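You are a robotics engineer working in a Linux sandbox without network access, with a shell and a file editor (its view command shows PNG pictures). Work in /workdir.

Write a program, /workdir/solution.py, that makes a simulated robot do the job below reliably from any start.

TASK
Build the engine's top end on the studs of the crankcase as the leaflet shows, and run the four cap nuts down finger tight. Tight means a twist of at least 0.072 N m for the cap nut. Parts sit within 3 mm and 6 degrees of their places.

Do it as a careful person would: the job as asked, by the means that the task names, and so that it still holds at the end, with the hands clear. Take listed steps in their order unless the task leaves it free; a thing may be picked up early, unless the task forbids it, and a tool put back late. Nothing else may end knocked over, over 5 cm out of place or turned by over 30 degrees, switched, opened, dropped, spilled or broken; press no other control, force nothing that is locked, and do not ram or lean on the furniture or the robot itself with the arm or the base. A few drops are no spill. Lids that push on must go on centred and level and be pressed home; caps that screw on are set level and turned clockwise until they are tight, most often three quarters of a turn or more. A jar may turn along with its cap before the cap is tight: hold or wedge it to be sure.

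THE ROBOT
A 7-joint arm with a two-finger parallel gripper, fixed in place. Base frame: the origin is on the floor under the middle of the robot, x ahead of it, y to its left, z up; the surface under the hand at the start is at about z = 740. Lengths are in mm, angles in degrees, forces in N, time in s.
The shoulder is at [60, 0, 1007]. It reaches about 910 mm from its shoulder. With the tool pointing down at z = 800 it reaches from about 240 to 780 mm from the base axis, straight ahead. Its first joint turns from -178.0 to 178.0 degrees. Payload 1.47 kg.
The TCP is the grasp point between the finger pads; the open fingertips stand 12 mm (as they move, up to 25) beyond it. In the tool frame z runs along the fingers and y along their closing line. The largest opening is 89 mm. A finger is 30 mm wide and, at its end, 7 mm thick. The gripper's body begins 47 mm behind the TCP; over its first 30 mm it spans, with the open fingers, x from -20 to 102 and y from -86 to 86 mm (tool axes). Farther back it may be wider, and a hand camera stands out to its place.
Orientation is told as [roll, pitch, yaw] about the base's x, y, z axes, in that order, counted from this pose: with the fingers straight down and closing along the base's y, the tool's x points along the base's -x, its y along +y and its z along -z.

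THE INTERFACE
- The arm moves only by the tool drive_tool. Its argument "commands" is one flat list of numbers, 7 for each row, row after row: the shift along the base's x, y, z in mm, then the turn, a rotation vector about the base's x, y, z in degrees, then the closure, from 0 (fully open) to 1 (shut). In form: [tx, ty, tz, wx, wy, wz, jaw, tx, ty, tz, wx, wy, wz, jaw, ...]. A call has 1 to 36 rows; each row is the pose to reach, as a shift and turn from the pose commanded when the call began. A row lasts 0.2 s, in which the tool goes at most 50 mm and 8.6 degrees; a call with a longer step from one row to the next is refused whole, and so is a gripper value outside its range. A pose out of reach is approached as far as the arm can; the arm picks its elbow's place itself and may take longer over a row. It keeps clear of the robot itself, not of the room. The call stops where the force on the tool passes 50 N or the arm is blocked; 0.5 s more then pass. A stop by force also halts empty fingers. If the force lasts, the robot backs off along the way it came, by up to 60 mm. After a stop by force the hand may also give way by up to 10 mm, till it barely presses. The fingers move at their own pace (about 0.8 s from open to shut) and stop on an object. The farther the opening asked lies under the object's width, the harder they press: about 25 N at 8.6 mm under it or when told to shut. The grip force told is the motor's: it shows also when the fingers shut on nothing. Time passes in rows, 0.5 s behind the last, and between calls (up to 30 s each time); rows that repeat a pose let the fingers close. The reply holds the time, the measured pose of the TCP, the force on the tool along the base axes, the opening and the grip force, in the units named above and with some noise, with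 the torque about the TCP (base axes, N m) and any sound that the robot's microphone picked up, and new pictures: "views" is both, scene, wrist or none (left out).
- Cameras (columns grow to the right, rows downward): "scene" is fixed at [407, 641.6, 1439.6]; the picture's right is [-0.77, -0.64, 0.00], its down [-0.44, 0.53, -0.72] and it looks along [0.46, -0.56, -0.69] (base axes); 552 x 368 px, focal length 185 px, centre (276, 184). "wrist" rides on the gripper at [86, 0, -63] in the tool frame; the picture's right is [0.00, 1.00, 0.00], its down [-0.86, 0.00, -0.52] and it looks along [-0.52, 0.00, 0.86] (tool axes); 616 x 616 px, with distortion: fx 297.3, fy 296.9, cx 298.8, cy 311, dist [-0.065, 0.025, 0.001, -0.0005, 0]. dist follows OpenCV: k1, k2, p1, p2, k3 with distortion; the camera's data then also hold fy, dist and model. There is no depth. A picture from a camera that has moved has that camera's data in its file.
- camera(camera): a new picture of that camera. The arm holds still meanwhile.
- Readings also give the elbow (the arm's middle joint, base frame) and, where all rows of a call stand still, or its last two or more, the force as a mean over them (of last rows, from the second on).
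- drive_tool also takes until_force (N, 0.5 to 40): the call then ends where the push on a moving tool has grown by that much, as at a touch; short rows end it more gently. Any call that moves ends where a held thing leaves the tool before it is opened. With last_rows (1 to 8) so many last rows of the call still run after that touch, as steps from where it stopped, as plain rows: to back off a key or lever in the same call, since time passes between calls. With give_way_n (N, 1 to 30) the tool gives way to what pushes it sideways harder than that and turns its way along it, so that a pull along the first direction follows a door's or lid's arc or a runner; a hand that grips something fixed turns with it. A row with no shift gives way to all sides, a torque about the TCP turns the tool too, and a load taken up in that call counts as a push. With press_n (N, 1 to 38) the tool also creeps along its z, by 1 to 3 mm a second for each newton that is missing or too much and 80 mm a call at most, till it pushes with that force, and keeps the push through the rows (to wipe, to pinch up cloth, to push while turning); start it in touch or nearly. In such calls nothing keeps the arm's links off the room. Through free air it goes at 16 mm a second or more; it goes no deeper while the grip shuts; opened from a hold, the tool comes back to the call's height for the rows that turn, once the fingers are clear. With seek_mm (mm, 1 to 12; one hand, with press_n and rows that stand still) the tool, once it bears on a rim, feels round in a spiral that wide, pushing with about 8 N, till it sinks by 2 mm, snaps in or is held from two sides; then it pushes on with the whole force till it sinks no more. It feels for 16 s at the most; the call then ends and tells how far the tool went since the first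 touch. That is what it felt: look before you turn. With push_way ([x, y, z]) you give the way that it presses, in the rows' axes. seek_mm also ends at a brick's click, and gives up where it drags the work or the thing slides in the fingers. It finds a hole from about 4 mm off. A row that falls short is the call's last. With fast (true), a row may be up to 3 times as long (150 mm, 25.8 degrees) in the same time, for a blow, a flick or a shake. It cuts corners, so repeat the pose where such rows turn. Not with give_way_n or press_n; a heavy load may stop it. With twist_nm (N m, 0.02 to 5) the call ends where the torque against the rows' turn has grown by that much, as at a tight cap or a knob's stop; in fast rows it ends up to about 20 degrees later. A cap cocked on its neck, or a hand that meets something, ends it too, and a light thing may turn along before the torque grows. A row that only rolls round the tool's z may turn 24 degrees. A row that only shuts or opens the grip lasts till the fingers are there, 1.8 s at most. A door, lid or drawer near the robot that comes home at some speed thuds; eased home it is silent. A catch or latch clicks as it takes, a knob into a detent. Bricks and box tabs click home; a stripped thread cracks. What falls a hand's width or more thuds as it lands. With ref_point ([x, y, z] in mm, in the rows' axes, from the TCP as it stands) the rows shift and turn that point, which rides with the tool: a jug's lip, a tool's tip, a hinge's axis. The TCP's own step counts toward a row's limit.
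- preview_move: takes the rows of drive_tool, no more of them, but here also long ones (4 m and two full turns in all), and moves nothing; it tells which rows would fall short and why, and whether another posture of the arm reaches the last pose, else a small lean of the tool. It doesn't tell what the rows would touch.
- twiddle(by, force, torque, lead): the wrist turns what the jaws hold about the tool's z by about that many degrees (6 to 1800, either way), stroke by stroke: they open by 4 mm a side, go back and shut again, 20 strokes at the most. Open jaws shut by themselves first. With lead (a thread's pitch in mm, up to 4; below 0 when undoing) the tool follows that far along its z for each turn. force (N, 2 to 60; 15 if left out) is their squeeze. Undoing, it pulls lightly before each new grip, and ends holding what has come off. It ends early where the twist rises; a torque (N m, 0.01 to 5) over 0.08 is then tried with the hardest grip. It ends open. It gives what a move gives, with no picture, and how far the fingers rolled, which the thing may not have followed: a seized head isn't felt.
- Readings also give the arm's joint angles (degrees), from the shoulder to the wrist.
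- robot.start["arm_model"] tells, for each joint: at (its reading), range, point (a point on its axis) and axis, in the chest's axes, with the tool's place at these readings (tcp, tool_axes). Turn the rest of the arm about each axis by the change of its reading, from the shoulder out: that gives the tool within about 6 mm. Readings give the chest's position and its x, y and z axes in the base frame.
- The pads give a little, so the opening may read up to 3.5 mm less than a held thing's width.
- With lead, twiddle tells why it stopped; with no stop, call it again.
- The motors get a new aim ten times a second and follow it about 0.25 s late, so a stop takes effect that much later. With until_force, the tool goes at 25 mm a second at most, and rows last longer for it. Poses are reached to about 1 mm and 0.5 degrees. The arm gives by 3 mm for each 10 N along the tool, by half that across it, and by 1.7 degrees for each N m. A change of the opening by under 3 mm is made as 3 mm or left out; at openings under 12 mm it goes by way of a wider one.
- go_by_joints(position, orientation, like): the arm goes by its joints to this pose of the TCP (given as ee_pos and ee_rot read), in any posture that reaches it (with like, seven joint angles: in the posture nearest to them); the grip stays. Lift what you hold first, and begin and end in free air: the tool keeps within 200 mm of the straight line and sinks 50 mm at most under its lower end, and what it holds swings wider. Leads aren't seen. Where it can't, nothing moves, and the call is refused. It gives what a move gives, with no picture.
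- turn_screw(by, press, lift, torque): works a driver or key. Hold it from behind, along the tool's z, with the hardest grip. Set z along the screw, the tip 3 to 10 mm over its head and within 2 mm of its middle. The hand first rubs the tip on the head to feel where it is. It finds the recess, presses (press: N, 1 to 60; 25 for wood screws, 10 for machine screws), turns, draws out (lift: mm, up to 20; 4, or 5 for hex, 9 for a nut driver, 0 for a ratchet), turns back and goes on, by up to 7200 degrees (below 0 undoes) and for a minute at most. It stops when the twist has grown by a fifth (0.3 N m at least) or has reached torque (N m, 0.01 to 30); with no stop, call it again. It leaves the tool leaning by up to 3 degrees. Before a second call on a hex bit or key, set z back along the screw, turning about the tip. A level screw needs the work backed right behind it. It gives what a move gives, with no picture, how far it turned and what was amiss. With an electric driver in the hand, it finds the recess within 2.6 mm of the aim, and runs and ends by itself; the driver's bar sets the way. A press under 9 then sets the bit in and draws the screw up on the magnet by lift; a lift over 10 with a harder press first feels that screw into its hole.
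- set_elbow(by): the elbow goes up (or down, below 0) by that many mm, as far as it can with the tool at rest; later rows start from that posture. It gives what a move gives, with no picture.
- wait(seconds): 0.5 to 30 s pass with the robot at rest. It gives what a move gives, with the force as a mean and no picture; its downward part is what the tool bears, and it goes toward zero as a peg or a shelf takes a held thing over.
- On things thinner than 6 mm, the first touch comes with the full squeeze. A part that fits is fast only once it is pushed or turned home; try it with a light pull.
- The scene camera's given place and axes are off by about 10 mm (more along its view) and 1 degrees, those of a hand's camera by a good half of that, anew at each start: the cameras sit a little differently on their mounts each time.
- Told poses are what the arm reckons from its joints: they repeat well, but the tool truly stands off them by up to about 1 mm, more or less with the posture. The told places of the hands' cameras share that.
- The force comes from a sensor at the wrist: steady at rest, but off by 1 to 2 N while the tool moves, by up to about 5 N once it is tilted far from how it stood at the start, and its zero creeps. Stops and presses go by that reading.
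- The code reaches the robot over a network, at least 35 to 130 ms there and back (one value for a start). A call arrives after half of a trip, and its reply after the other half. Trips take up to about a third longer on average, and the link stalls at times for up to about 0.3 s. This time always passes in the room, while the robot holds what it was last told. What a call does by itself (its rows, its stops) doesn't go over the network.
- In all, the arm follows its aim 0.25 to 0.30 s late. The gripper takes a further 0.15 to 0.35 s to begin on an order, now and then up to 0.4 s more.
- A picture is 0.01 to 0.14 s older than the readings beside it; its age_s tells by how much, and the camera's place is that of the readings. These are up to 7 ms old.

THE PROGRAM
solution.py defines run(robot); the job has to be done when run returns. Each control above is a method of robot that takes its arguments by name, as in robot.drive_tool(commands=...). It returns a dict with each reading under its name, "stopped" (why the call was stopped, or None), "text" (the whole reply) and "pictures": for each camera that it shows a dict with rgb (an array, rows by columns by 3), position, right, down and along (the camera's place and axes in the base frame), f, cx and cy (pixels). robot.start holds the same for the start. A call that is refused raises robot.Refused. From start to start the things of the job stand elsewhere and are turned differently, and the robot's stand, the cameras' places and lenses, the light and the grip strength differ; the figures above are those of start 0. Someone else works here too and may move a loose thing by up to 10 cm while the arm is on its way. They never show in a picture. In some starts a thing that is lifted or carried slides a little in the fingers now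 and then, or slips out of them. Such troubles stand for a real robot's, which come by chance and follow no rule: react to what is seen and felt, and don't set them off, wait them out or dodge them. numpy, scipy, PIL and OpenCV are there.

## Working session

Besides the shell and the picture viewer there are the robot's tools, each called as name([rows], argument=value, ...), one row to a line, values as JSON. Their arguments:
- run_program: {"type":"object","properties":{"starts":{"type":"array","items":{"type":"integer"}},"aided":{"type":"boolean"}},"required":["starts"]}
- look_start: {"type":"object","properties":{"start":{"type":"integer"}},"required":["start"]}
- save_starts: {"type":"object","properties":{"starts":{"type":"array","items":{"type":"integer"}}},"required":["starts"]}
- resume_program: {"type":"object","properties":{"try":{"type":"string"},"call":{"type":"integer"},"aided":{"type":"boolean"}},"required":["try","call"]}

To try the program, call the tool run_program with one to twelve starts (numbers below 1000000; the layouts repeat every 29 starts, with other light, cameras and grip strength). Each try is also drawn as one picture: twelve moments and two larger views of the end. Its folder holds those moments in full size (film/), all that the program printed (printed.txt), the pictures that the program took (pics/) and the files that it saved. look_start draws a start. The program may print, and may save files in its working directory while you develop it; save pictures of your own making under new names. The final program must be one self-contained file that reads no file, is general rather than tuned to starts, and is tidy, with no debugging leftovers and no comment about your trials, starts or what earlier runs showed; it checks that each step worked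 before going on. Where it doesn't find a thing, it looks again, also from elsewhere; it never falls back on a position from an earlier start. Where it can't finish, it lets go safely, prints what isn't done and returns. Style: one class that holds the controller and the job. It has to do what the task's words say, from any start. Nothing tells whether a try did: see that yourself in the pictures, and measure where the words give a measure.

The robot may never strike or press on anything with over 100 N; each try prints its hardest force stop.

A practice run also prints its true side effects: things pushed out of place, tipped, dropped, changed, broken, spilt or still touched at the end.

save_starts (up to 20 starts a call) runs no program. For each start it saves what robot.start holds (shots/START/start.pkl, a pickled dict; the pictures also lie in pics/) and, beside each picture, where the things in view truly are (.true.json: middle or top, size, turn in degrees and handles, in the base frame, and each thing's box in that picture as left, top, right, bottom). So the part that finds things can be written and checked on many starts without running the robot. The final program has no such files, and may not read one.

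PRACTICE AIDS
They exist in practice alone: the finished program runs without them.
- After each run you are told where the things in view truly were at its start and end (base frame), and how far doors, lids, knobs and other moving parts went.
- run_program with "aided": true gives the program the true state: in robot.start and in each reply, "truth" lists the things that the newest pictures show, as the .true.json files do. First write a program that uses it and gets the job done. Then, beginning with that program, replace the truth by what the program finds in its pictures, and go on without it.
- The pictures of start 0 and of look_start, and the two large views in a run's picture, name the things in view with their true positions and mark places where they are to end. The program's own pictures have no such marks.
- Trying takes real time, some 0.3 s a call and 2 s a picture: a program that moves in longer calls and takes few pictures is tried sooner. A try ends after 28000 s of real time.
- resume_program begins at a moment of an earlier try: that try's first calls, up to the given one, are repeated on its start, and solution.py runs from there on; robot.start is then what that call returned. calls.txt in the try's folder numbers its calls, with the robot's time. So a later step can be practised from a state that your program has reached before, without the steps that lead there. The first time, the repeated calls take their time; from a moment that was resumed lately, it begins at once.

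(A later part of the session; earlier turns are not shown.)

```bash
cd /workdir && cat src/70_handling.py
```

```text
    # ------------------------------------------------------------------ handling

    def grip(self, thing, grasp):
        name = thing.part.name
        self.set_width(grasp.opening)
        path = self.approach(grasp.start)
        self.failed.append(grasp.tool)
        self.lower_by_steps(path)
        if not self.on_engine(thing):
            self.confirm(thing)
        if self.close_in(grasp.tool) > 2.5:
            raise Mishap(f"something is in the fingers' way to the {name}")
        self.set_width(grasp.squeeze)
        least = max(grasp.hold - 5, 0.7 * grasp.hold, grasp.squeeze + 1.2)
        if not least < self.width < grasp.hold + 7:
            self.set_width(grasp.opening)
            if thing not in self.built:
                self.things.remove(thing)
                self.strayed = thing.part
            raise Mishap(f"the fingers did not get the {name}")
        self.things.remove(thing)
        self.held = Record(thing=thing, grip=grasp.grip, least=least, widths=grasp.widths)

    def take(self, thing, grasp):
        self.grip(thing, grasp)
        if not (self.glide(grasp.start, 5, until_force=20) and self.rise()):
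            self.let_go(self.tool @ grasp.grip)
            raise Mishap(f"the {thing.part.name} does not come free")
        self.failed.pop()

    def let_go(self, frame):
        """Opens the fingers and leaves the thing, which is taken to be at that pose."""
        held, self.held = self.held, None
        self.set_width(held.widths[1])
        held.thing.pose = frame
        self.things.append(held.thing)
        self.rise()

    def inspect(self):
        """Measures how the held thing sits in the fingers; of a slim one, too little shows."""
        held, part = self.held, self.held.thing.part
        if part.profile is not None and self.width < 40:
            return
        view, fits = self.snap(), []
        as_taken = self.fit_part([view], part, self.tool @ held.grip, (0.4, 0.3, 0.4, 0.4, 0.7, 0.4), (2, 2), self.tool)[1]
        for start in [np.zeros(3)] + [6 * bearing(angle)[[0, 2, 1]] for angle in range(0, 360, 60)]:
            frame, share = self.fit_part([view], part, self.tool @ shifted(held.grip, start), (3, 1, 3, 3, 5, 4),
                                         (10, 6, 4, 2, 2), self.tool)
            fits.append((share - 0.06 * start.any(), inverse(self.tool) @ frame))
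        share, grip = max(fits, key=first)
        if share > 0.45 and (part in CASTINGS or as_taken < 0.33 and gap(grip, held.grip)[0] > 2.5):
            held.grip = grip

    def put_down(self):
        """Sets the held thing down at a free place."""
        held, thing = self.held, self.held.thing
        plan = self.parking(self.chart(), thing.part, self.sites(thing), held.grip, held.widths)
        if plan is None:
            raise Mishap(f"there is no place to set the {thing.part.name} down")
        self.lower_by_steps(self.approach(plan.tool)[:-1])
        if self.close_in(plan.tool) > 12:
            raise Mishap(f"the place for the {thing.part.name} is not free")
        thing.relaid += 1
        self.let_go(plan.rest)

    def put_on(self, seat):
        """Brings the held part down the studs; False if it sits in the fingers so that this can't be done."""
        held = self.held
        part, chart = held.thing.part, self.chart()
        for measured in (False, True):
            plan = self.seating(chart, part, seat, held.grip, held.widths)
            if plan is None:
                return False
            goal = plan.target @ inverse(held.grip)
            self.travel(shifted(goal, (plan.entry + HOVER) * UP))
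            if not measured:
                self.inspect()
        self.settle(shifted(goal, (plan.entry + 8) * UP), 10)
        if part is NUT:
            self.start_nut(shifted(goal, plan.entry * UP))
            self.run_down(goal[2, 3])
        else:
            self.lower(goal[2, 3] + max(plan.fall + 10, plan.entry - 20), goal[2, 3] + plan.fall)
        self.let_go(seat)
        return True

    def sink(self, height, pace, force=5):
        """Takes the tool straight down to a height; False if it meets something first."""
        way = height - self.aim[2, 3]
        return way > -0.2 or self.glide(shifted(self.aim, way * UP), pace, until_force=force)

    def lower(self, entered, height):
        """Takes the held part onto the studs and down them; a rigid one that bears on their tips feels its way in."""
        for _ in range(3):
            if self.sink(entered, 2) or self.held.thing.part.tint:
                break
            self.feel()
        if self.tool[2, 3] > entered + 2:
            raise Mishap(f"the {self.held.thing.part.name} does not go onto the studs")
        if any(self.sink(height + 10, 5) for _ in range(3)):
            self.sink(height, 1.5)

    def feel(self):
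        self.pause(3, press_n=9, seek_mm=3, push_way=[0, 0, -1])
        self.aim = self.tool
        self.check_hold()

    def start_nut(self, entry):
        """Sets the held nut on its stud's tip."""
        self.glide(shifted(entry, -3.5 * UP), 1, until_force=4)
        if self.tool[2, 3] > entry[2, 3] - 1.2:
            self.feel()
        off = self.tool[:3, 3] - entry[:3, 3]
        if off[2] > -1.2 or np.hypot(*off[:2]) > 2.5:
            raise Mishap("the cap nut does not find its stud")

    def turn_nut(self, by):
        """Turns the nut between the fingers; returns why that stopped, if it did."""
        axis = self.aim
        stopped = self.call("twiddle", by=by, force=15, torque=NUT_TWIST * (1 if by > 0 else 2),
                            lead=np.sign(by).item())["stopped"]
        self.aim, self.jaw = self.tool, 1 - self.width / FULL_OPEN if self.width > 17 else 1.0
        if not stopped:
            self.settle(shifted(axis, (self.tool[2, 3] - axis[2, 3]) * UP), 5)
        return stopped

    def run_down(self, height):
        """Turns the nut until it is tight, with the tool at about that height.

        A nut that binds high up is undone, and one that doesn't take is lifted off.
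        """
        start = self.tool[2, 3]
        for _ in range(7):
            stopped = self.turn_nut(720)
            if self.tool[2, 3] < height - 4 or stopped and self.tool[2, 3] > height + 3.5:
                break
            if stopped and self.tight(stopped):
                return
        self.turn_nut(-min(1800, 360 * (start - self.tool[2, 3] + 1)))
        self.set_width(0)
        self.check_hold()
        raise Mishap("the cap nut does not run down")

    def tighten(self, nut, seat):
        """Turns a nut that is on its stud until it is tight."""
        chart = self.chart([nut])
        grasps = [grasp for grasp in self.standing_grasps(nut) if grasp.cost == 0
                  and self.fit_in(chart, nut, grasp, False) and self.reachable(chart, grasp.tool, grasp.opening)]
        if not grasps:
            raise Mishap("a cap nut can't be got at")
        grasp = min(grasps, key=lambda grasp: grasp.cost + abs(self.solve(grasp.tool)[6]) / 200)
        self.grip(nut, grasp)
        self.failed.pop()
        self.run_down(grasp.tool[2, 3] + seat[2, 3] - nut.pose[2, 3])
        self.let_go(seat)

    @staticmethod
    def tight(stopped):
        twist = re.search(r"([\d.]+) N m", stopped)
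        return "torque asked for" in stopped or bool(twist) and float(twist[1]) > 0.8 * NUT_TWIST
```

```bash
cd /workdir && cat src/55_travel.py src/57_looking.py src/65_dragging.py
```

```text
    # ------------------------------------------------------------------ getting about

    def ascent(self, tool, joints, height, spare=0.7):
        """Steps from a pose up toward a height over the bench, drawn sideways only as far as the reach demands."""
        way = [Record(tool=tool, joints=joints, drawn=False)]
        outward = unit((tool[:3, 3] - self.shoulder) * (1, 1, 0))
        while (last := way[-1]).tool[2, 3] < self.bench + height:
            for pull in (0, -6, -12, 8, -20, -30, 20):
                tool = shifted(last.tool, 25 * UP + pull * outward)
                if (joints := self.posture(tool, last.joints, spare)) is not None:
                    way.append(Record(tool=tool, joints=joints, drawn=last.drawn or pull != 0))
                    break
            else:
                break
        return way

    def crossing(self, start, end):
        """Steps from one posture to another, with all joints turning evenly."""
        errors = [step.tool @ inverse(self.forward(step.joints)[0]) for step in (start, end)]

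        def step_at(part):
            joints = start.joints + part * (end.joints - start.joints)
            return Record(tool=blend(*errors, part) @ self.forward(joints)[0], joints=joints)

        probes = [step_at(part).tool for part in np.linspace(0, 1, 9)]
        count = int(8 * np.max([np.divide(gap(a, b), (30, 7)) for a, b in zip(probes, probes[1:])])) + 1
        return [step_at(part) for part in np.linspace(0, 1, count + 1)]

    def skyline(self):
        """The chart to travel by: a part may have been put anywhere since it was last seen."""
        return [np.maximum(layer, self.bench + TALLEST) for layer in self.chart()]

    def clears(self, skyline, tool, joints, least=15):
        load = carry(self.held.grip, bulk(self.held.thing.part)) if self.held else None
        return self.leeway(skyline, tool, self.width, 3, joints, load) >= least

    def route(self, goal):
        """The legs of the lowest clear way to a pose: up, across and down."""
        skyline = self.skyline()
        ways = [self.ascent(self.aim, self.joints, CEILING, 0), self.ascent(goal, self.solve(goal), CEILING)]
        for height in np.arange(max(self.aim[2, 3], goal[2, 3]), max(way[-1].tool[2, 3] for way in ways) + 25, 25):
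            up, down = (way[:1 + sum(step.tool[2, 3] < height - 1 for step in way)] for way in ways)
            across = self.crossing(up[-1], down[-1])
            if all(self.clears(skyline, step.tool, step.joints) for step in across):
                return up, across, down[::-1]
        raise Mishap("there is no clear way for the arm")

    def travel(self, goal):
        for attempt in range(3):
            if attempt == 2 or self.joints[5] < 0:
                self.untangle()
            up, across, down = self.route(goal)
            if all(self.follow([step.tool for step in leg[1:]]) for leg in (up, across)):
                self.raise_elbow(down[0].joints)
                if self.joints[5] > 0 and self.follow([step.tool for step in down[1:]]):
                    return
            if self.reply["stopped"]:
                break
        self.unreached.append(goal)
        raise Mishap(f"the arm did not get where it was sent: {self.reply['stopped'] or 'it fell short'}")

    def untangle(self):
        """Goes high up and takes the arm's usual posture."""
        self.follow([step.tool for step in self.ascent(self.aim, self.joints, CEILING, 0)[1:]])
        side = np.clip(heading(self.aim[:3, 3] - self.shoulder), -100, 100)
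        goal = pose(self.shoulder * (1, 1, 0) + 450 * bearing(side) + (self.bench + CEILING) * UP, attitude(side))
        if self.clears(self.skyline(), shifted(self.aim, -50 * UP), self.joints):
            self.swing(goal, self.solve(goal))

    def raise_elbow(self, joints):
        """Brings the arm back to the planned posture, if its elbow has strayed on the way."""
        stray = self.forward(joints)[1][3] - self.forward(self.joints)[1][3]
        if np.linalg.norm(stray) < 30:
            return
        skyline = self.skyline()
        way = self.crossing(Record(tool=self.aim, joints=self.joints), Record(tool=self.aim, joints=joints))
        free = all(self.clears(skyline, step.tool, step.joints, 0)
                   and np.linalg.norm((step.tool[:3, 3] - self.shoulder)[:2]) > 200 for step in way)
        if not (free and self.swing(self.aim, joints)) and stray[2] > 10:
            with contextlib.suppress(Mishap):
                self.call("set_elbow", by=float(stray[2]))

    def rise(self):
        """Goes up till the hand and its load are clear of everything."""
        fingers = carry(self.aim, hand_points(round(self.width))[0])
        if min(self.drum_gap(fingers + lift * UP) for lift in (10, 20, 30)) < 2:
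            self.glide(self.aim @ pose(-SLANT_IN * UP), 5, until_force=20)
        skyline, path = self.skyline(), []
        for step in self.ascent(self.aim, self.joints, CEILING, 0):
            path.append(step.tool)
            if self.clears(skyline, step.tool, step.joints):
                break
        return len(path) < 2 or self.glide(path[1], 8) and self.follow(path[2:])

    def approach(self, goal):
        """Travels to the first clear place over a pose; returns the steps down from there."""
        skyline, path = self.skyline(), []
        for step in self.ascent(goal, self.solve(goal), CEILING):
            path.append(step.tool)
            if len(path) > 1 and self.clears(skyline, step.tool, step.joints):
                break
        self.travel(path[-1])
        return path[-2::-1]

    def lower_by_steps(self, path):
        """Goes down, feeling for anything in the way."""
        if not self.follow(path, until_force=7):
            raise Mishap("something is in the hand's way down")
        self.settle(self.aim)

    def close_in(self, goal):
        """The last, slow step down; returns how far the tool stayed off."""
        if self.glide(goal, 5, until_force=6):
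            self.settle(goal)
        return gap(self.tool, goal)[0]

    # ------------------------------------------------------------------ looking about

    def look(self, point, distance=215.0, slant=28.0, side=None, unlike=()):
        """A picture of a point: from about that far, that slant and that side, as reach and room allow."""
        skyline, relief, options = self.skyline(), self.relief(), []
        side, spots = heading(self.aim[:3, 0]) if side is None else side, point + ring(0, 0, 4.5, -4)[::3, :3]
        for turn, tilt, farther in itertools.product(range(-180, 180, 30), range(-30, 51, 10), (0, 45, 100)):
            direction = np.sin(np.radians(tilt)) * bearing(side + turn) + np.cos(np.radians(tilt)) * UP
            cost = abs(abs(tilt) - slant) / 10 + abs(tilt - CAMERA_PITCH) / 40 + farther / 40 + abs(turn) / 100
            cost += 10 * any(angle_between(direction, view.eye[:3, 3] - point) < 35 for view in unlike)
            eye = point + (distance + farther) * direction
            cost += 7 * (1 - self.in_sight(relief, eye, spots).mean())
            options.append((cost, eye, side + turn, tilt))
        for _, *stand in sorted(options, key=first):
            tool = self.camera_pose(*stand)
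            joints = None if self.barred(tool) else self.posture(tool)
            if joints is not None and not self.strain(joints) and self.clears(skyline, tool, joints):
                self.travel(tool)
                return self.snap()
        raise Mishap("there is no place to look from")

    def look_round(self, part, frame, count):
        """Pairs of pictures of a part from different sides; pictures are taken as they are needed."""
        point = np.r_[self.middle(part, frame)[:2], carry(frame, bulk(part))[:, 2].max()]
        views = [self.look(point)]
        for _ in range(count):
            views.append(self.look(point, unlike=views))
            yield from ([view, views[-1]] for view in views[-2:-4:-1])

    def find_stand(self):
        """Looks round for the red plate under the crankcase; its place becomes the middle of the work area."""
        self.overviews.append(self.snap())
        foot, ahead = self.shoulder * (1, 1, 0), heading(self.tool[:3, 3] - self.shoulder)
        for turns in ((-35, 0, 35), (75, -75), (-115, 115)):
            for turn in turns:
                goal = self.camera_pose(foot + 450 * bearing(ahead + turn) + (self.bench + 490) * UP, ahead + turn + 25, 8)
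                if self.swing(goal, self.solve(goal)):
                    self.overviews.append(self.snap())
            self.balance_colours(self.overviews)
            score, self.area = self.spot_plate(self.overviews)
            if score > 200:
                self.to_cells = shifted(inverse(self.area), (*AREA, self.bench))
                return
        raise Mishap("the crankcase is not in sight")

    def spot_plate(self, views):
        """The score of the best match for the plate's red border, and the engine's frame on the bench by it."""
        grid = self.lattice(flat(*self.shoulder[:2], self.bench + 8), 800, 800, 4)
        red, count = 0.0, 1e-3
        for view in views:
            shades, seen = self.rectify(view, grid)
            tint = tint_of(shades)
            red, count = red + (seen & (tint[..., 0] > 0.8) & (tint[..., 1] < 0.35)), count + seen
        red, matches = np.minimum(1, 2 * red / count).astype(np.float32), []
        for yaw in range(0, 180, 3):
            local = np.abs(self.lattice(flat(0, 0, 0, -yaw), 140, 140, 4))
            outside = np.maximum(local[..., 0] - 93, local[..., 1] - 72)
            score = cv2.filter2D(red, -1, np.float32(np.abs(outside + 11) < 11) - (np.abs(outside - 15.5) < 9.5))
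            matches.append((score.max(), grid.reshape(-1, 3)[score.argmax()], yaw))
        score, centre, yaw = max(matches, key=first)
        yaw += 180 * (bearing(yaw + 90) @ (centre - self.shoulder) < 0)
        return score, flat(*centre[:2], self.bench, yaw) @ pose((5, 0, 0))

    def scan(self):
        """Pictures of the whole work area, from other places each time."""
        shift, views = 45 * (self.scans > 0) * bearing(137 * self.scans), []
        for index, (x, y) in enumerate([(-255, -130), (-255, 130), (-85, 130), (-85, -130),
                                        (85, -130), (85, 130), (255, 130), (255, -130)]):
            point = carry(self.area, shift + (x, y, 0))
            side = heading(point - self.shoulder) + 70 * (-1) ** (index + self.scans + 1)
            views.append(self.look(point, 385, 8, side))
        self.scans += 1
        return views

    def scan_engine(self):
        """Pictures of the crankcase and what stands close round it, from four sides."""
        middle = carry(self.area, (0, 0, DECK + 100))
        return [self.look(middle, side=heading(middle - self.shoulder) + turn) for turn in (-135, -45, 45, 135)]

    def survey(self):
        """Finds the crankcase, trues the camera, and finds all the parts."""
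        self.find_stand()
        beyond = np.arange(-AREA[1], AREA[1] + 1.0)[:, None] + np.zeros(2 * AREA[0] + 1) - 190
        self.ground = np.float32(self.bench + np.clip(beyond / np.tan(np.radians(LEAFLET_LEAN)), 0, LEAFLET_HEIGHT))
        case = Record(part=CRANKCASE, pose=shifted(self.area, DECK * UP))
        self.things = [case]
        views = self.scan()
        self.balance_colours(views)
        close = self.scan_engine()
        self.overviews += views + close
        if self.calibrate(self.overviews) < 200:
            raise Mishap("the pictures have too little in common to true the camera")
        guess = shifted(self.spot_plate(views + close)[1], DECK * UP)
        case.pose, share = self.fit_part(close, CRANKCASE, guess, (6, 6, 1, 0.1, 0.1, 3), (12, 8, 5, 3, 2))
        if share < 0.4:
            raise Mishap("the crankcase's deck is not made out")
        self.engine = flat(*case.pose[:2, 3], self.bench + DECK, heading(case.pose[:3, 0]))
        self.drums = Record(part=DRUMS, pose=self.engine)
        self.things.append(self.drums)
        self.take_stock(views + close)
        return True

    def take_stock(self, views):
        """Forgets where the loose things were, and finds them in the pictures."""
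        self.things = [thing for thing in self.things if self.on_engine(thing)]
        zone = Record(frame=self.area, half=SEARCHED)
        for part in (BLOCK, RACK, *CASTINGS, *GASKETS, CAMSHAFT, NUT, DOWEL):
            count = (4 if part in (NUT, DOWEL) else 1) - sum(thing.part is part for thing in self.things)
            if count:
                self.things += self.detect(views, part, zone, count)
        self.chart_clutter(self.overviews + views)

    def on_engine(self, thing):
        return thing.pose[2, 3] > self.bench + DECK - 15

    def locate(self, thing):
        """Measures a thing from close by, and once more if it turns up off the place that was looked at."""
        part = thing.part
        for _ in range(3):
            middle = self.middle(part, thing.pose)
            zone = Record(frame=flat(*middle[:2], self.bench), half=[np.abs(bulk(part)).max() + 25] * 2)
            finds = (self.detect(views, part, zone, anew=thing) for views in self.look_round(part, thing.pose, 2))
            if not (found := next(filter(None, finds), None)):
                break
            thing.pose = found[0].pose
            if np.linalg.norm(self.middle(part, thing.pose) - middle) < 15:
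                return
        self.doubtful.append(middle)
        raise Mishap(f"the {part.name} is not where it was seen")

    def confirm(self, thing):
        """A last look from between the fingers, if the thing can be seen from there."""
        view, relief, middle = self.snap(), self.relief([thing]), self.middle(thing.part, thing.pose)
        if self.showing([view], middle - 5 * UP, relief):
            seen = self.weigh([view], thing.part, thing.pose, relief)
            aside = np.cross(self.middle(thing.part, seen.pose) - middle, unit(middle - view.eye[:3, 3]))
            if seen.score < 0.5 * thing.part.least or np.linalg.norm(aside) > 4.5:
                raise Mishap(f"the {thing.part.name} has been moved")

    def examine(self, part, seat):
        """The pose of a part that is on its seat or has stuck over it; None if the pictures show none."""
        for views in self.look_round(part, seat, 4):
            score, frame = self.find_fitted(views, part, seat)
            if score > part.least:
                return frame
        return None

    def sits(self, thing, seat):
        off = self.middle(thing.part, thing.pose) - self.middle(thing.part, seat)
        return np.hypot(*off[:2]) < 3 and abs(off[2]) < 2.3 and angle_between(thing.pose[:3, 2], seat[:3, 2]) < 4.5

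    # ------------------------------------------------------------------ drawing a thing out of a tight place

    def touches(self, chart, thing):
        """Costs and poses of the shut hand with its fingertips on a thing's top; the cheapest first."""
        top = np.r_[self.middle(thing.part, thing.pose)[:2], carry(thing.pose, bulk(thing.part))[:, 2].max()]
        tops = carry(thing.pose, TOUCH_SPOTS[thing.part]) if thing.part in TOUCH_SPOTS else [top]
        options = []
        for side, lean, roll in itertools.product(range(0, 360, 15), (0, 10, -10, 20, -20, -30, -45), range(-24, 25, 8)):
            rotation = attitude(side, lean, roll)
            for top, spot in itertools.product(tops, itertools.product((-13, 0, 13), (-5, 0, 5))):
                lowest = rotation[2, :2] @ spot + np.abs(rotation[2, :2]) @ (13, 5) < 0.1
                if lowest or thing.part in (DOWEL, NUT) and np.hypot(lean, roll) < 25:
                    tool = pose(top, rotation) @ pose(-np.r_[spot, tip_reach(0)])
                    if self.leeway(chart, tool, 0, 0) > 1:
                        tight = CRAMPED[self.room(chart, tool, [0])]
                        options.append((np.hypot(lean, roll) / 8 + np.linalg.norm(spot) / 15 + tight, tool))
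        return sorted(options, key=first)

    def slides(self, thing):
        """The shifts that are open to a thing; first those that end in the open and within easy reach."""
        relief, middle = self.relief([thing]), self.middle(thing.part, thing.pose)
        cloud = carry(thing.pose, bulk(thing.part))
        foot, core = cloud[:, 2].min(), middle + 0.6 * (cloud - middle)
        room = cv2.distanceTransform(np.uint8(relief < foot + 18), cv2.DIST_L2, 5)
        options = []
        for way in range(0, 360, 10):
            for length in range(3, 41 if thing.part.profile is not None else 91, 3):
                shift = length * bearing(way)
                under = self.lookup(relief, core + shift)
                if under.max() > foot + 3.5 or not self.lookup(self.bench_top, core + 1.3 * shift).all():
                    break
                far = max(np.linalg.norm((middle + shift - self.shoulder)[:2]) - 650, 0)
                cost = far / 3 + length / 10 + 4 * (under.min() < foot - 4) - min(self.lookup(room, core + shift).min(), 40)
                options.append((cost, shift))
        return [shift for _, shift in sorted(options, key=first)]

    def dragging(self, thing):
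        """The hand's pose and the shift for a drag; if possible one after which the thing can be taken."""
        chart, plans = self.chart([thing]), []
        usable = (touch for touch in self.touches(chart, thing) if self.reachable(chart, touch[1], 0))
        touches = list(itertools.islice(usable, 60))
        for shift in self.slides(thing):
            if any(np.linalg.norm(shift - other) < 0.35 * np.linalg.norm(shift) for _, other in plans):
                continue
            for _, tool in sorted(touches, key=lambda touch: touch[0] + 8 * abs(touch[1][:3, 2] @ unit(shift))):
                if all(self.leeway(chart, shifted(tool, part * shift), 0, 0) > 0 for part in (0.33, 0.67, 1)) \
                        and self.reachable(chart, shifted(tool, shift), 0):
                    plans.append((tool, shift))
                    if self.choose(Record(part=thing.part, pose=shifted(thing.pose, shift), relaid=0), None, [thing]):
                        return plans[-1]
                    break
            if len(plans) > 5:
                break
        if not plans:
            self.doubtful.append(self.middle(thing.part, thing.pose))
            raise Mishap(f"the {thing.part.name} can't be got at")
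        return plans[0]

    def drag(self, thing):
        """Draws a thing along with the shut fingertips pressed lightly on its top."""
        if thing.part.tint or self.on_engine(thing):
            raise Mishap(f"the {thing.part.name} can't be got at")
        tool, shift = self.dragging(thing)
        self.set_width(0)
        self.lower_by_steps(self.approach(shifted(tool, 6 * UP)))
        if self.sink(tool[2, 3] - 3, 1.5, 2) or self.tool[2, 3] > tool[2, 3] + 4:
            raise Mishap(f"the fingertips do not find the top of the {thing.part.name}")
        count, start = int(np.linalg.norm(shift) / 3) + 1, self.tool
        self.rub(np.outer(np.r_[0, 0, 0:count + 1] / count, np.r_[shift, 0, 0, 0]), DRAG_PRESS.get(thing.part, 5))
        thing.pose = shifted(thing.pose, (self.tool[:3, 3] - start[:3, 3]) * (1, 1, 0))
        self.rise()
        self.locate(thing)

    def rub(self, rows, press, way=-UP, **options):
        """Runs through rows with the fingers pressed against something."""
        self.drive(rows, press_n=press, push_way=way.tolist(), **options)
        self.aim = self.tool

    def rolling(self, thing):
        """How to roll a thing that stands in a corner outward along the crankcase's end, or None.

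        The shut fingers start with their narrow side 3 mm off it, slanted to pass under the round end.
        """
        part, foot = thing.part, self.middle(thing.part, thing.pose) - thing.part.height / 2 * UP
        x, y, _ = carry(inverse(self.engine), foot)
        away, outward, radius = np.sign(x) * self.engine[:3, 0], np.sign(y) * self.engine[:3, 1], part.profile[0, 1]
        slack, length = max(x - CASE_BODY[1], CASE_BODY[0] - x) - radius, min(12, 2 * (CASE_BODY[2] + 1 - abs(y)))
        if lying(thing.pose) or slack > 16 or length < 3:
            return None
        chart, under = self.chart([thing]), self.close_chart([thing, self.drums])
        pinch, stroke = -(3 + slack) * away, length * outward
        for height, ahead, roll, end in itertools.product((3.5, 5.5, 7.5, 9), (0, 2), (36, 30, 24, 20, 16), (1, -1)):
            rotation = spin(roll * np.cross(UP, outward)) @ attitude(heading(end * away))
            corner = (-15 * end, 7 * np.sign(rotation[:, 1] @ outward), tip_reach(0))
            tool = pose(foot + (radius + 3) * away + ahead * outward + height * UP - rotation @ corner, rotation)
            stages = [shifted(tool, shift) for shift in (0, pinch, pinch + stroke)]
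            if all(self.case_gap(stage, 0) > 0.7 and self.reachable(under, stage, 0) for stage in stages) \
                    and self.reachable(chart, tool @ pose(-SLANT_IN * UP), 0):
                return tool, pinch, stroke
        return None

    def roll_out(self, thing, tool, pinch, stroke):
        self.set_width(0)
        self.lower_by_steps(self.approach(tool @ pose(-SLANT_IN * UP)))
        if self.close_in(tool) > 2.5:
            raise Mishap(f"something is in the fingers' way to the {thing.part.name}")
        self.glide(shifted(tool, pinch + 2 * unit(pinch)), 1.5, until_force=3)
        self.rub(np.outer(np.r_[0, 0:9] / 8, np.r_[stroke, 0, 0, 0]), 4, unit(pinch))
        self.glide(shifted(self.aim, -3 * unit(pinch)), 2)
        thing.pose = shifted(thing.pose, pinch - 3 * unit(pinch) + stroke / 2)
        self.rise()

    def pressing(self, thing, seat):
        """The best pose of the hand with a corner of each fingertip on the long sides of a gasket on its seat."""
        chart, options = self.chart([thing]), []
        for side, lean, x in itertools.product((0, 180), range(-55, 56, 5), range(-16, 17, 4)):
            tool = self.pinch(carry(seat, (x, 0, 0.5)), seat[:3, :3] @ attitude(side, lean), (15 * np.sign(lean), 0),
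                              PRESSING_WIDTH, PRESSING_WIDTH, 0).tool
            if all(self.leeway(chart, shifted(tool, along * seat[:3, 0]), PRESSING_WIDTH, 0) > 0 for along in (-3, 0, 3)):
                options.append((abs(x) / 8 + abs(lean) / 15 + 2 * sum(gap(tool, old)[0] < 5 for old in self.failed), tool))
        for _, tool in sorted(options, key=first):
            if self.reachable(chart, tool, PRESSING_WIDTH):
                return tool
        raise Mishap(f"the {thing.part.name} can't be got at")

    def rub_in(self, thing, seat):
        """Works a gasket that has stuck down over the dowels, with the fingertips going round in small circles."""
        tool = self.pressing(thing, seat)
        self.failed.append(tool)
        self.set_width(PRESSING_WIDTH)
        above = shifted(tool, (carry(thing.pose, bulk(thing.part))[:, 2].max() - seat[2, 3] + 5) * UP)
        self.lower_by_steps(self.approach(above))
        for radius in (1.2, 1.8, 2.2):
            self.sink(tool[2, 3] - 1.5, 1.5, 3)
            if self.tool[2, 3] < tool[2, 3] + 0.7:
                break
            self.rub(circling(radius), 4, ref_point=((seat[:3, 3] - tool[:3, 3]) * (1, 1, 0)).tolist())
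        self.rise()

    def shake_down(self, thing, seat):
        """Works a casting that has stuck down the studs, held by its top and going round in small circles."""
        chart = self.chart([thing])
        grasps = [grasp for grasp in self.casting_grasps(thing) if grasp.exact and self.fit_in(chart, thing, grasp, False)]
        for grasp in sorted(grasps, key=lambda grasp: grasp.cost):
            if all(self.reachable(chart, shifted(grasp.tool, -drop * UP), grasp.opening) for drop in (0, 6)):
                break
        else:
            raise Mishap(f"the {thing.part.name} can't be got at")
        self.grip(thing, grasp)
        start = self.aim
        for radius in (1.5, 2.5):
            if self.sink(max(start[2, 3] - 5, start[2, 3] + seat[2, 3] - thing.pose[2, 3]), 1, 6):
                break
            self.drive(circling(radius) - (0, 0, 2, 0, 0, 0), ref_point=((seat[:3, 3] - start[:3, 3]) * (1, 1, 0)).tolist())
            self.aim = shifted(self.aim, -2 * UP)
        self.let_go(seat)

    def coax(self, thing, seat):
        """Brings down a flat part that has stuck on the studs; False if it is better lifted off and put on anew."""
        off = thing.pose[:3, 3] - seat[:3, 3]
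        thing.relaid += 1
        if np.hypot(*off[:2]) > 5 or off[2] > self.entry_height(thing.part, seat) - 5 or thing.relaid % 3 == 0:
            if self.choose(thing, seat):
                return False
        (self.rub_in if thing.part.tint else self.shake_down)(thing, seat)
        return True
```

```bash
cd /workdir && cat src/45_relief.py src/50_finding.py
```

```text
    # ------------------------------------------------------------------ the relief of the bench

    def cells(self, points):
        """Column and row in the relief, which has a cell for each square millimetre."""
        return carry(self.to_cells, points)[..., :2]

    def lookup(self, relief, points):
        cells = np.clip(np.round(self.cells(points)).astype(int), 0, 2 * AREA)
        return relief[cells[..., 1], cells[..., 0]]

    def headroom(self, relief, frame, points):
        """The least height over the relief of points that are given in a frame."""
        frame = np.float32(self.to_cells @ frame)
        column, row, z = frame[:3, :3] @ points.T + frame[:3, 3:]
        cells = cv2.remap(relief, column[None], row[None], cv2.INTER_NEAREST, borderMode=cv2.BORDER_REPLICATE)
        return float((z - cells[0]).min())

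    def relief(self, without=()):
        """The height of whatever stands at each place."""
        heights = self.ground.copy()
        for thing in self.things:
            if thing in without:
                continue
            for solid in thing.part.solids:
                clouds = [carry(thing.pose, cloud) for cloud in solid]
                outlines = [cv2.convexHull(np.round(16 * self.cells(cloud)).astype(np.int32)) for cloud in clouds]
                left, low, width, height = np.array(cv2.boundingRect(outlines[0])) // 16 + (0, 0, 2, 2)
                patch = heights[max(low, 0):max(low + height, 0), max(left, 0):max(left + width, 0)]
                if patch.size:
                    outlines = [outline - 16 * np.int32([max(left, 0), max(low, 0)]) for outline in outlines]
                    top = cv2.fillPoly(np.zeros_like(patch), outlines, clouds[0][:, 2].max(), shift=4)
                    np.maximum(patch, top, out=patch)
        return heights

    def in_sight(self, relief, eye, points):
        """Whether nothing in the relief stands between the eye and each point."""
        rays = points[..., None, :] + np.arange(12, 200, 8.0)[:, None] * unit(eye - points)[..., None, :]
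        return np.all(self.lookup(relief, rays) < rays[..., 2], -1)

    def chart_clutter(self, views):
        """Enters all that is neither bare bench nor a known thing: the leaflets, far off, and low clutter."""
        grid = self.lattice(self.area, *AREA, 4)
        bare = np.zeros(grid.shape[:2], np.uint8)
        for view in views:
            shades, seen = self.rectify(view, grid)
            tint = tint_of(shades)
            bare += seen & (tint[..., 0] < 0.5 * tint[..., 1] - 0.13)
        bare = cv2.morphologyEx((bare > 1).astype(np.uint8), cv2.MORPH_OPEN, disc(1))
        wide = cv2.morphologyEx(bare, cv2.MORPH_OPEN, disc(3))
        top = cv2.fillConvexPoly(np.zeros_like(bare), cv2.convexHull(cv2.findNonZero(wide)), 1)
        self.ground[:] = self.bench
        known = cv2.dilate((self.lookup(self.relief(), grid) > self.bench).astype(np.uint8), disc(3))
        clutter = cv2.morphologyEx(top * (1 - bare) * (1 - known), cv2.MORPH_OPEN, disc(2))
        far = cv2.morphologyEx((1 - bare) * (1 - known), cv2.MORPH_OPEN, disc(8))
        far[:(AREA[1] + 150) // 4] = 0
        slope = np.cumsum(np.maximum.accumulate(far, 0), 0) * 4 / np.tan(np.radians(LEAFLET_LEAN))
        heights = np.maximum(22.0 * clutter, np.minimum(slope, LEAFLET_HEIGHT))
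        self.ground[:] = self.bench + cv2.resize(heights, self.ground.shape[::-1], interpolation=cv2.INTER_NEAREST)
        self.bench_top = cv2.resize(top, self.ground.shape[::-1], interpolation=cv2.INTER_NEAREST)

    def chart(self, without=()):
        """The relief, widened by each of the margins."""
        layers = [self.relief(without)]
        for growth in np.diff(MARGINS, prepend=0):
            layers.append(cv2.dilate(layers[-1], disc(growth)))
        return layers[1:]

    def close_chart(self, without):
        """A chart for tight places: its first layer has no margin."""
        return [self.relief(without)] + self.chart(without)

    def leeway(self, chart, tool, width, level, joints=None, load=None):
        """How far the hand could sink before it comes too near to anything; wider margins at a higher level."""
        fingers, body = hand_points(round(width))
        groups = [(tool, fingers, level, 0.5), (tool, body, level + 1, MARGINS[level + 1])]
        if load is not None:
            groups.append((tool, np.float32(load), level + 1, 0.0))
        if joints is not None:
            _, points, axes = self.forward(joints)
            hub = carry(tool, [(0, 0, z) for z in (-175, -210, -245, -280)])
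            balls = np.vstack([hub, (hub[1] + points[5]) / 2, points[5] - FOREARM @ axes[4:6]])
            groups.append((pose(), np.float32(balls[:, None] + 42 * BOWL).reshape(-1, 3), max(level + 1, 2), 6.0))
        return min(self.headroom(chart[layer], frame, points) - under for frame, points, layer, under in groups)

    def drum_gap(self, points):
        """How near points come to the crankcase's round ends, which overhang its plate."""
        x, y, z = carry(inverse(self.engine), points).T
        return min(np.maximum(np.hypot(y, z - DRUM_AXIS) - radius, np.maximum(left - x, x - right)).min()
                   for left, right, radius in DRUM_SIZES)

    def case_gap(self, tool, width, fineness=3):
        """How near the hand comes to any part of the crankcase; below zero, how deep it is in it."""
        points = carry(tool, np.vstack(hand_points(round(width), fineness)))
        x, y, z = (carry(inverse(self.engine), points) + DECK * UP).T
        gaps = [np.max([left - x, x - right, np.abs(y) - half, z - top], 0) for left, right, half, top in CASE_BLOCKS]
        gaps += [np.maximum(np.hypot(x - a, y - b) - radius, z - top) for a, b, radius, top in CASE_POSTS]
        return min(np.min(gaps), self.drum_gap(points))

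    # ------------------------------------------------------------------ finding things

    def showing(self, views, point, relief, most=4):
        """The views that show a point best."""
        over = np.r_[point[:2], max(point[2] + 8, self.lookup(relief, point))]
        good = [view for view in views if self.rectify(view, point[None])[1][0]
                and self.in_sight(relief, view.eye[:3, 3], over)]
        return sorted(good, key=lambda view: np.linalg.norm(view.eye[:3, 3] - point))[:most]

    def zone_grid(self, zone, level, step):
        return self.lattice(shifted(zone.frame, level * UP), *zone.half, step)

    def blend_views(self, views, grid, relief, measure):
        """The mean of a measure of the views' shades over a grid; the steeper a view, the more it counts."""
        total, count, coarse = 0, 1e-3, grid[::4, ::4]
        for view in views:
            shades, seen = self.rectify(view, grid)
            eye = view.eye[:3, 3]
            weight = unit(eye - coarse)[..., 2] ** 6 * (0.02 + self.in_sight(relief, eye, coarse))
            weight = cv2.resize(weight, seen.shape[::-1]) * cv2.erode(seen.astype(np.uint8), disc(3))
            total, count = total + weight * measure(shades), count + weight
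        return total / count

    def spot_flat(self, views, zone, relief, part):
        """Looks for the lines of a part's top face among the edges seen at that height."""
        def directions(image):
            doubled = np.sum((cv2.Sobel(image, -1, 1, 0) + 1j * cv2.Sobel(image, -1, 0, 1)) ** 2, -1)
            return doubled / (np.abs(doubled) + 8)

        grid = self.zone_grid(zone, part.height + (RACK.height if part.tint else 0), 2)
        field = self.blend_views(views, grid, relief, directions)
        field = cv2.GaussianBlur(field.real, (0, 0), 0.7) + 1j * cv2.GaussianBlur(field.imag, (0, 0), 0.7)
        size = [fft.next_fast_len(length + 80) for length in field.shape]
        spectrum = fft.fft2(field.astype(np.complex64), size)
        points, tangents = part.lines[:, 0] + 1j * part.lines[:, 1], part.lines[:, 3] + 1j * part.lines[:, 4]
        best, yaws = np.zeros(field.shape), np.zeros(field.shape)
        for yaw in np.arange(0, 360, 240 / np.abs(points).max()):
            turn = np.exp(1j * np.radians(yaw))
            pattern, cells = np.zeros(size, np.complex64), np.round(points * turn / 2)
            np.add.at(pattern, (cells.imag.astype(int), cells.real.astype(int)), -(tangents * turn) ** 2 / len(points))
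            score = fft.ifft2(spectrum * fft.fft2(pattern).conj()).real[:len(field), :field.shape[1]]
            yaws[score > best] = yaw
            best = np.maximum(best, score)
        return [(best[top], pose(grid[top], zone.frame[:3, :3]) @ flat(0, 0, 0, yaws[top]))
                for top in peaks(best, 8, 0.08)[:5]]

    def spot_patches(self, views, zone, relief, part):
        """Looks for small patches of a part's metal; the guesses have it on its side."""
        guesses, grids = [], [self.zone_grid(zone, level, 2) for level in ((7, 19) if part is NUT else (5, 15))]
        if part is NUT and self.built:
            grids.append(grids[0] + (self.lookup(relief, grids[0]) - self.bench)[..., None] * UP)
        for grid in grids:
            metal = self.blend_views(views, grid, relief, METALS[part]) * self.open_to(part, relief, grid)
            score = cv2.GaussianBlur(metal, (0, 0), 1.5) - 2 * cv2.GaussianBlur(metal, (0, 0), 7)
            guesses += [(score[top], pose(grid[top], ON_ITS_SIDE) @ pose(-part.height / 2 * UP))
                        for top in peaks(score, 5, 0.1)]
        return guesses

    def open_to(self, part, relief, points):
        """Where metal that is seen may be the part's: many of the known things are as grey as a dowel."""
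        return (part is NUT) | (self.lookup(relief, points) < points[..., 2] - 1.3)

    def spot_bores(self, views, zone, relief, part):
        """Looks for a bright rim round a dark bore, a dowel's height over whatever can bear it."""
        def rims(shades):
            light = light_of(shades)
            around = np.sort([np.roll(light, step, (0, 1)) for step in np.int32(ring(0, 0, 4.2)[::2, :2].round())], 0)
            return np.clip(around[1] - cv2.blur(light, (3, 3)), 0, 0.6)

        guesses = []
        for level in (0, 8, 12.5):
            grid = self.zone_grid(zone, level + part.height, 1)
            bears = np.abs(self.lookup(relief, grid) - self.bench - level) < 3
            score = self.blend_views(views, grid, relief, rims) * cv2.dilate(bears.astype(np.uint8), disc(2))
            guesses += [(score[top], pose(grid[top] - part.height * UP)) for top in peaks(score, 6, 0.06)]
        return guesses

    def spot_bands(self, views, zone, relief, part):
        """Looks for the camshaft's four bright bands and its black sprocket."""
        spots = [[(x, y, 0) for x in part.profile[:, 0].reshape(-1, 2).mean(1)] for y in (-5, 0, 5)]
        guesses = []
        for level in (23, 33):
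            grid = self.zone_grid(zone, level, 1.5)
            light = cv2.blur(self.blend_views(views, grid, relief, light_of), (2, 2))
            best, yaws = np.zeros(light.shape), np.zeros(light.shape)
            for yaw in range(0, 360, 6):
                steps = np.int32(np.round(carry(flat(0, 0, 0, yaw), spots) / 1.5))
                score = self.banding(np.mean([[np.roll(light, -step[1::-1], (0, 1)) for step in row]
                                              for row in steps], 0))
                yaws[score > best] = yaw
                best = np.maximum(best, score)
            best *= self.lookup(relief, grid) < self.bench + 20
            guesses += [(best[top], pose(grid[top] - 8 * UP, zone.frame[:3, :3] @ spin((0, 0, yaws[top])) @ ON_ITS_SIDE))
                        for top in peaks(best, 8, 0.05)]
        return guesses

    @staticmethod
    def banding(levels):
        """How much the camshaft's bands stand out, from the light on each of its nine sections."""
        bands, gaps = levels[2::2], levels[1::2]
        steps = np.minimum(bands - gaps, np.concatenate([bands[:-1] - gaps[1:], bands[-1:] - gaps[-1:]]))
        return np.minimum(0.5 * (bands.min(0) - levels[0]), steps.min(0) + steps.mean(0))

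    def light(self, view, points):
        return light_of(self.rectify(view, points)[0])

    def contrast(self, views, part, frame):
        """How clearly a dowel's bore or the camshaft's bands show."""
        def light(view, points):
            return self.light(view, carry(frame, points))

        results = []
        for view in views:
            eye = carry(inverse(frame), view.eye[:3, 3])
            if part is DOWEL:
                rim, bore = (light(view, ring(0, 0, radius, DOWEL.height * (eye[2] > 0))[:, :3]) for radius in (4.2, 1))
                results.append(0.5 * (np.percentile(rim, 25) - bore.mean()))
            else:
                z, radius = part.profile.reshape(-1, 2, 2).mean(1).T
                levels = np.array([light(view, np.c_[np.outer(radius, bearing(heading(eye) + turn)[:2]), z])
                                   for turn in range(-50, 51, 20)])
                results.append(self.banding(np.r_[np.sort(levels[:, 0])[1], levels[:, 1:].mean(0)]))
        return np.percentile(results, 70)

    def sheen(self, views, frame):
        """How much a bright streak along a dowel stands out from both its flanks."""
        streaks = []
        for view in views:
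            side = heading(carry(inverse(frame), view.eye[:3, 3]))
            skin = [[5 * bearing(side + turn) + z * UP for z in range(4, 13, 2)] for turn in range(-75, 76, 15)]
            light = np.median(self.light(view, carry(frame, skin)), 1)
            streaks.append(np.max(light - np.maximum(np.minimum.accumulate(light), np.minimum.accumulate(light[::-1])[::-1])))
        return np.mean(streaks)

    def gasket_tint(self, views, frame):
        """The colour of a gasket's two long sides."""
        spots = carry(frame, [(x, y, 0) for x in range(-14, 15, 4) for y in (-33, 33)])
        samples = [tint_of(shades)[seen] for shades, seen in (self.rectify(view, spots) for view in views)]
        return np.median(np.vstack(samples + [np.zeros((1, 2))]), 0)

    def lined(self, views, part, frame):
        """Whether a gasket's colour shows round its rim; the grey one is darker than the metal under it."""
        spots = carry(frame, RIM_BAND)
        shades = np.vstack([shades[seen] for shades, seen in (self.rectify(view, spots) for view in views)])
        alike = np.linalg.norm(tint_of(shades) - part.tint, axis=1) < 0.2
        return np.sum(alike & ((light_of(shades) < 4.5) | (part is not FIRE_GASKET))) > 0.4 * len(shades)

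    def weigh(self, views, part, guess, relief):
        """A thing fitted near a guess; its score tells how well the pictures bear it out."""
        if part is NUT:
            return self.weigh_patch(views, part, guess, relief)
        if part is DOWEL and lying(guess):
            thing = self.weigh_patch(views, part, guess, relief)
            thing.pose = self.fit_part(views, part, thing.pose, (1.5, 1.5, 1, 3, 3, 8), (3, 2, 2))[0]
            thing.score *= min(self.sheen(views, thing.pose) / 0.42, 1)
            return thing
        if part is DOWEL:
            frame, score = self.fit_part(views, part, guess, (2, 2, 0.7, 2, 2, 2), (3, 2, 2))
        else:
            slack = (3, 3, 4, 8, 8, 4) if part is CAMSHAFT else (3, 3, 1.5, 1, 1, 4)
            frame, score = self.fit_part(views, part, guess, slack)
        if part.tint and np.linalg.norm(self.gasket_tint(views, frame) - part.tint) > 0.25:
            score = 0.0
        if part.profile is not None:
            score *= np.clip(self.contrast(views, part, frame) / 0.25, 0, 1)
        return Record(part=part, pose=frame, score=score, relaid=0)

    def weigh_patch(self, views, part, guess, relief):
        """Tries the ways a small part can rest round the guess's middle against its metal in the pictures."""
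        middle = self.middle(part, guess)
        overlap = self.metal_overlap(views, part, middle, relief)
        supports = self.lookup(relief, middle + ring(0, 0, 4)[:, :3])

        def placed(tilt, values):
            return pose(middle + values[:3], spin((0, 0, 8 * values[3])) @ spin((0, tilt, 0))) @ pose(-part.height / 2 * UP)

        def tried(tilt, values, steps):
            def rate(trial):
                frame = placed(tilt, trial)
                return overlap(frame) - 0.012 * np.abs(carry(frame, bulk(part))[:, 2].min() - supports).min()

            return *climb(rate, values, np.eye(4)[:4 if tilt % 180 else 3], steps), tilt

        on_side, *standing = (NUT_LYING, 0, 180) if part is NUT else (90,)
        centred = tried(0, np.zeros(4), (3, 1.5))[1]
        turned = max((tried(on_side, centred + (0, 0, 0, yaw / 8), (1,)) for yaw in range(0, 360, 45)), key=first)[1]
        starts = [(on_side, turned)] + [(tilt, centred) for tilt in standing]
        if part is NUT and np.linalg.norm(carry(inverse(self.engine), middle)[:2] - STUDS, axis=1).min() < 5:
            starts = [(0, centred + (0, 0, lift, 0)) for lift in (0, 3, 6)]
        score, values, tilt = max((tried(*start, (1, 0.5, 0.5, 0.25)) for start in starts), key=first)
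        return Record(part=part, pose=placed(tilt, values), score=score, relaid=0)

    def metal_overlap(self, views, part, middle, relief):
        """A function that tells how well a part at a pose covers the metal that is seen at it and close round it."""
        cloud = bulk(part)
        pieces = [cloud[cloud[:, 2] < 2], cloud[np.hypot(cloud[:, 0], cloud[:, 1]) < 7]]
        patches = []
        for view in views:
            centre = self.project(view, middle)
            step = view.lens[0, 0] / carry(inverse(view.eye), middle)[2] / 2
            pixels = centre + step * np.moveaxis(np.mgrid[-36:37, -36:37][::-1], 0, -1)
            rays = self.sight_lines(view, pixels).reshape(*pixels.shape[:2], 3) @ view.eye[:3, :3].T
            points = view.eye[:3, 3] + rays * (middle[2] - view.eye[2, 3]) / rays[..., 2:]
            metal = METALS[part](self.shades(view, pixels)) * self.open_to(part, relief, points)
            seen = self.unhidden(view, pixels) & (part is NUT or self.in_sight(relief, view.eye[:3, 3], points))
            patches.append((view, centre, step, metal, seen))

        def overlap(frame):
            shared, either = 0, 1e-6
            for view, centre, step, metal, seen in patches:
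                shape = np.zeros(metal.shape, np.uint8)
                for piece in pieces:
                    pixels = (self.project(view, carry(frame, piece)) - centre) / step + 36
                    cv2.fillConvexPoly(shape, cv2.convexHull(np.int32(16 * pixels + 0.5)), 255, cv2.LINE_AA, 4)
                near = seen * np.minimum(cv2.blur(shape, (29, 29)) / 40, 1)
                shared += np.sum(near * np.minimum(shape / 255, metal))
                either += np.sum(near * np.maximum(shape / 255, metal))
            return shared / either

        return overlap

    def find_fitted(self, views, part, seat):
        """The score and pose of a part that is on its seat or has stuck over it."""
        entry = self.entry_height(part, seat)
        if part is NUT:
            nut = self.weigh_patch(views, part, seat, np.full_like(self.ground, seat[2, 3]))
            return nut.score, nut.pose
        if part is DOWEL:
            frames = [shifted(seat, lift * UP) for lift in range(-2, 12)]
            return max(((self.rim_glint(views, frame), frame) for frame in frames), key=first)
        lifts = (0, 6, 12) if part is CAMSHAFT else np.arange(0, entry, 7)
        fits = [self.fit_part(views, part, shifted(seat, lift * UP), (2, 2, 4, 5, 5, 3)) for lift in lifts]
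        return max(((share * (not part.tint or self.lined(views, part, frame)), frame) for frame, share in fits), key=first)

    def rim_glint(self, views, frame):
        """How clearly the bright rim of a dowel shows round a stud."""
        results = []
        for view in views:
            side = heading(carry(inverse(frame), view.eye[:3, 3]))
            arc = np.array([bearing(side + turn) for turn in range(-100, 101, 20)])
            rim, wall, stud = (self.light(view, carry(frame, radius * arc + (DOWEL.height + z) * UP))
                               for radius, z in ((4.3, -1), (5, -4.5), (3, 2.5)))
            results.append(5 * np.clip(rim - np.maximum(wall, stud), -0.1, 0.3).mean())
        return np.mean(results)

    def detect(self, views, part, zone, count=1, anew=None):
        """Up to `count` things of a kind in a zone, besides the known ones; one of those may be sought anew."""
        relief, found = self.relief([anew]), []
        spotters = {NUT: [self.spot_patches], DOWEL: [self.spot_bores, self.spot_patches], CAMSHAFT: [self.spot_bands]}
        guesses = [sorted(spot(views, zone, relief, part), key=first, reverse=True)[:14]
                   for spot in spotters.get(part, [self.spot_flat])]
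        for promise, guess in itertools.chain(*guesses):
            near = self.showing(views, self.middle(part, guess), relief)
            if len(near) > (part.profile is not None) and np.linalg.norm((guess[:3, 3] - self.shoulder)[:2]) < FARTHEST:
                thing = self.weigh(near, part, guess, relief)
                thing.score -= 0.15 * (len(near) == 1)
                doubts = sum(np.linalg.norm(place - self.middle(part, thing.pose)) < 10 for place in self.doubtful)
                doubts += 0.7 * (part is DOWEL and lying(guess))
                found.append((thing.score + promise / 2 - 0.3 * doubts, thing))
        chosen = []
        for _, thing in sorted(found, key=first, reverse=True):
            others = [self.middle(part, other.pose) for other in chosen + self.things
                      if other.part is part and other is not anew]
            apart = all(np.linalg.norm((self.middle(part, thing.pose) - other)[:2]) > 11 for other in others)
            if apart and thing.score > part.least:
                chosen.append(thing)
        return chosen[:count]

    @staticmethod
    def middle(part, frame):
        return carry(frame, (0, 0, 0 if part.profile is None else part.profile[[0, -1], 0].mean()))
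```

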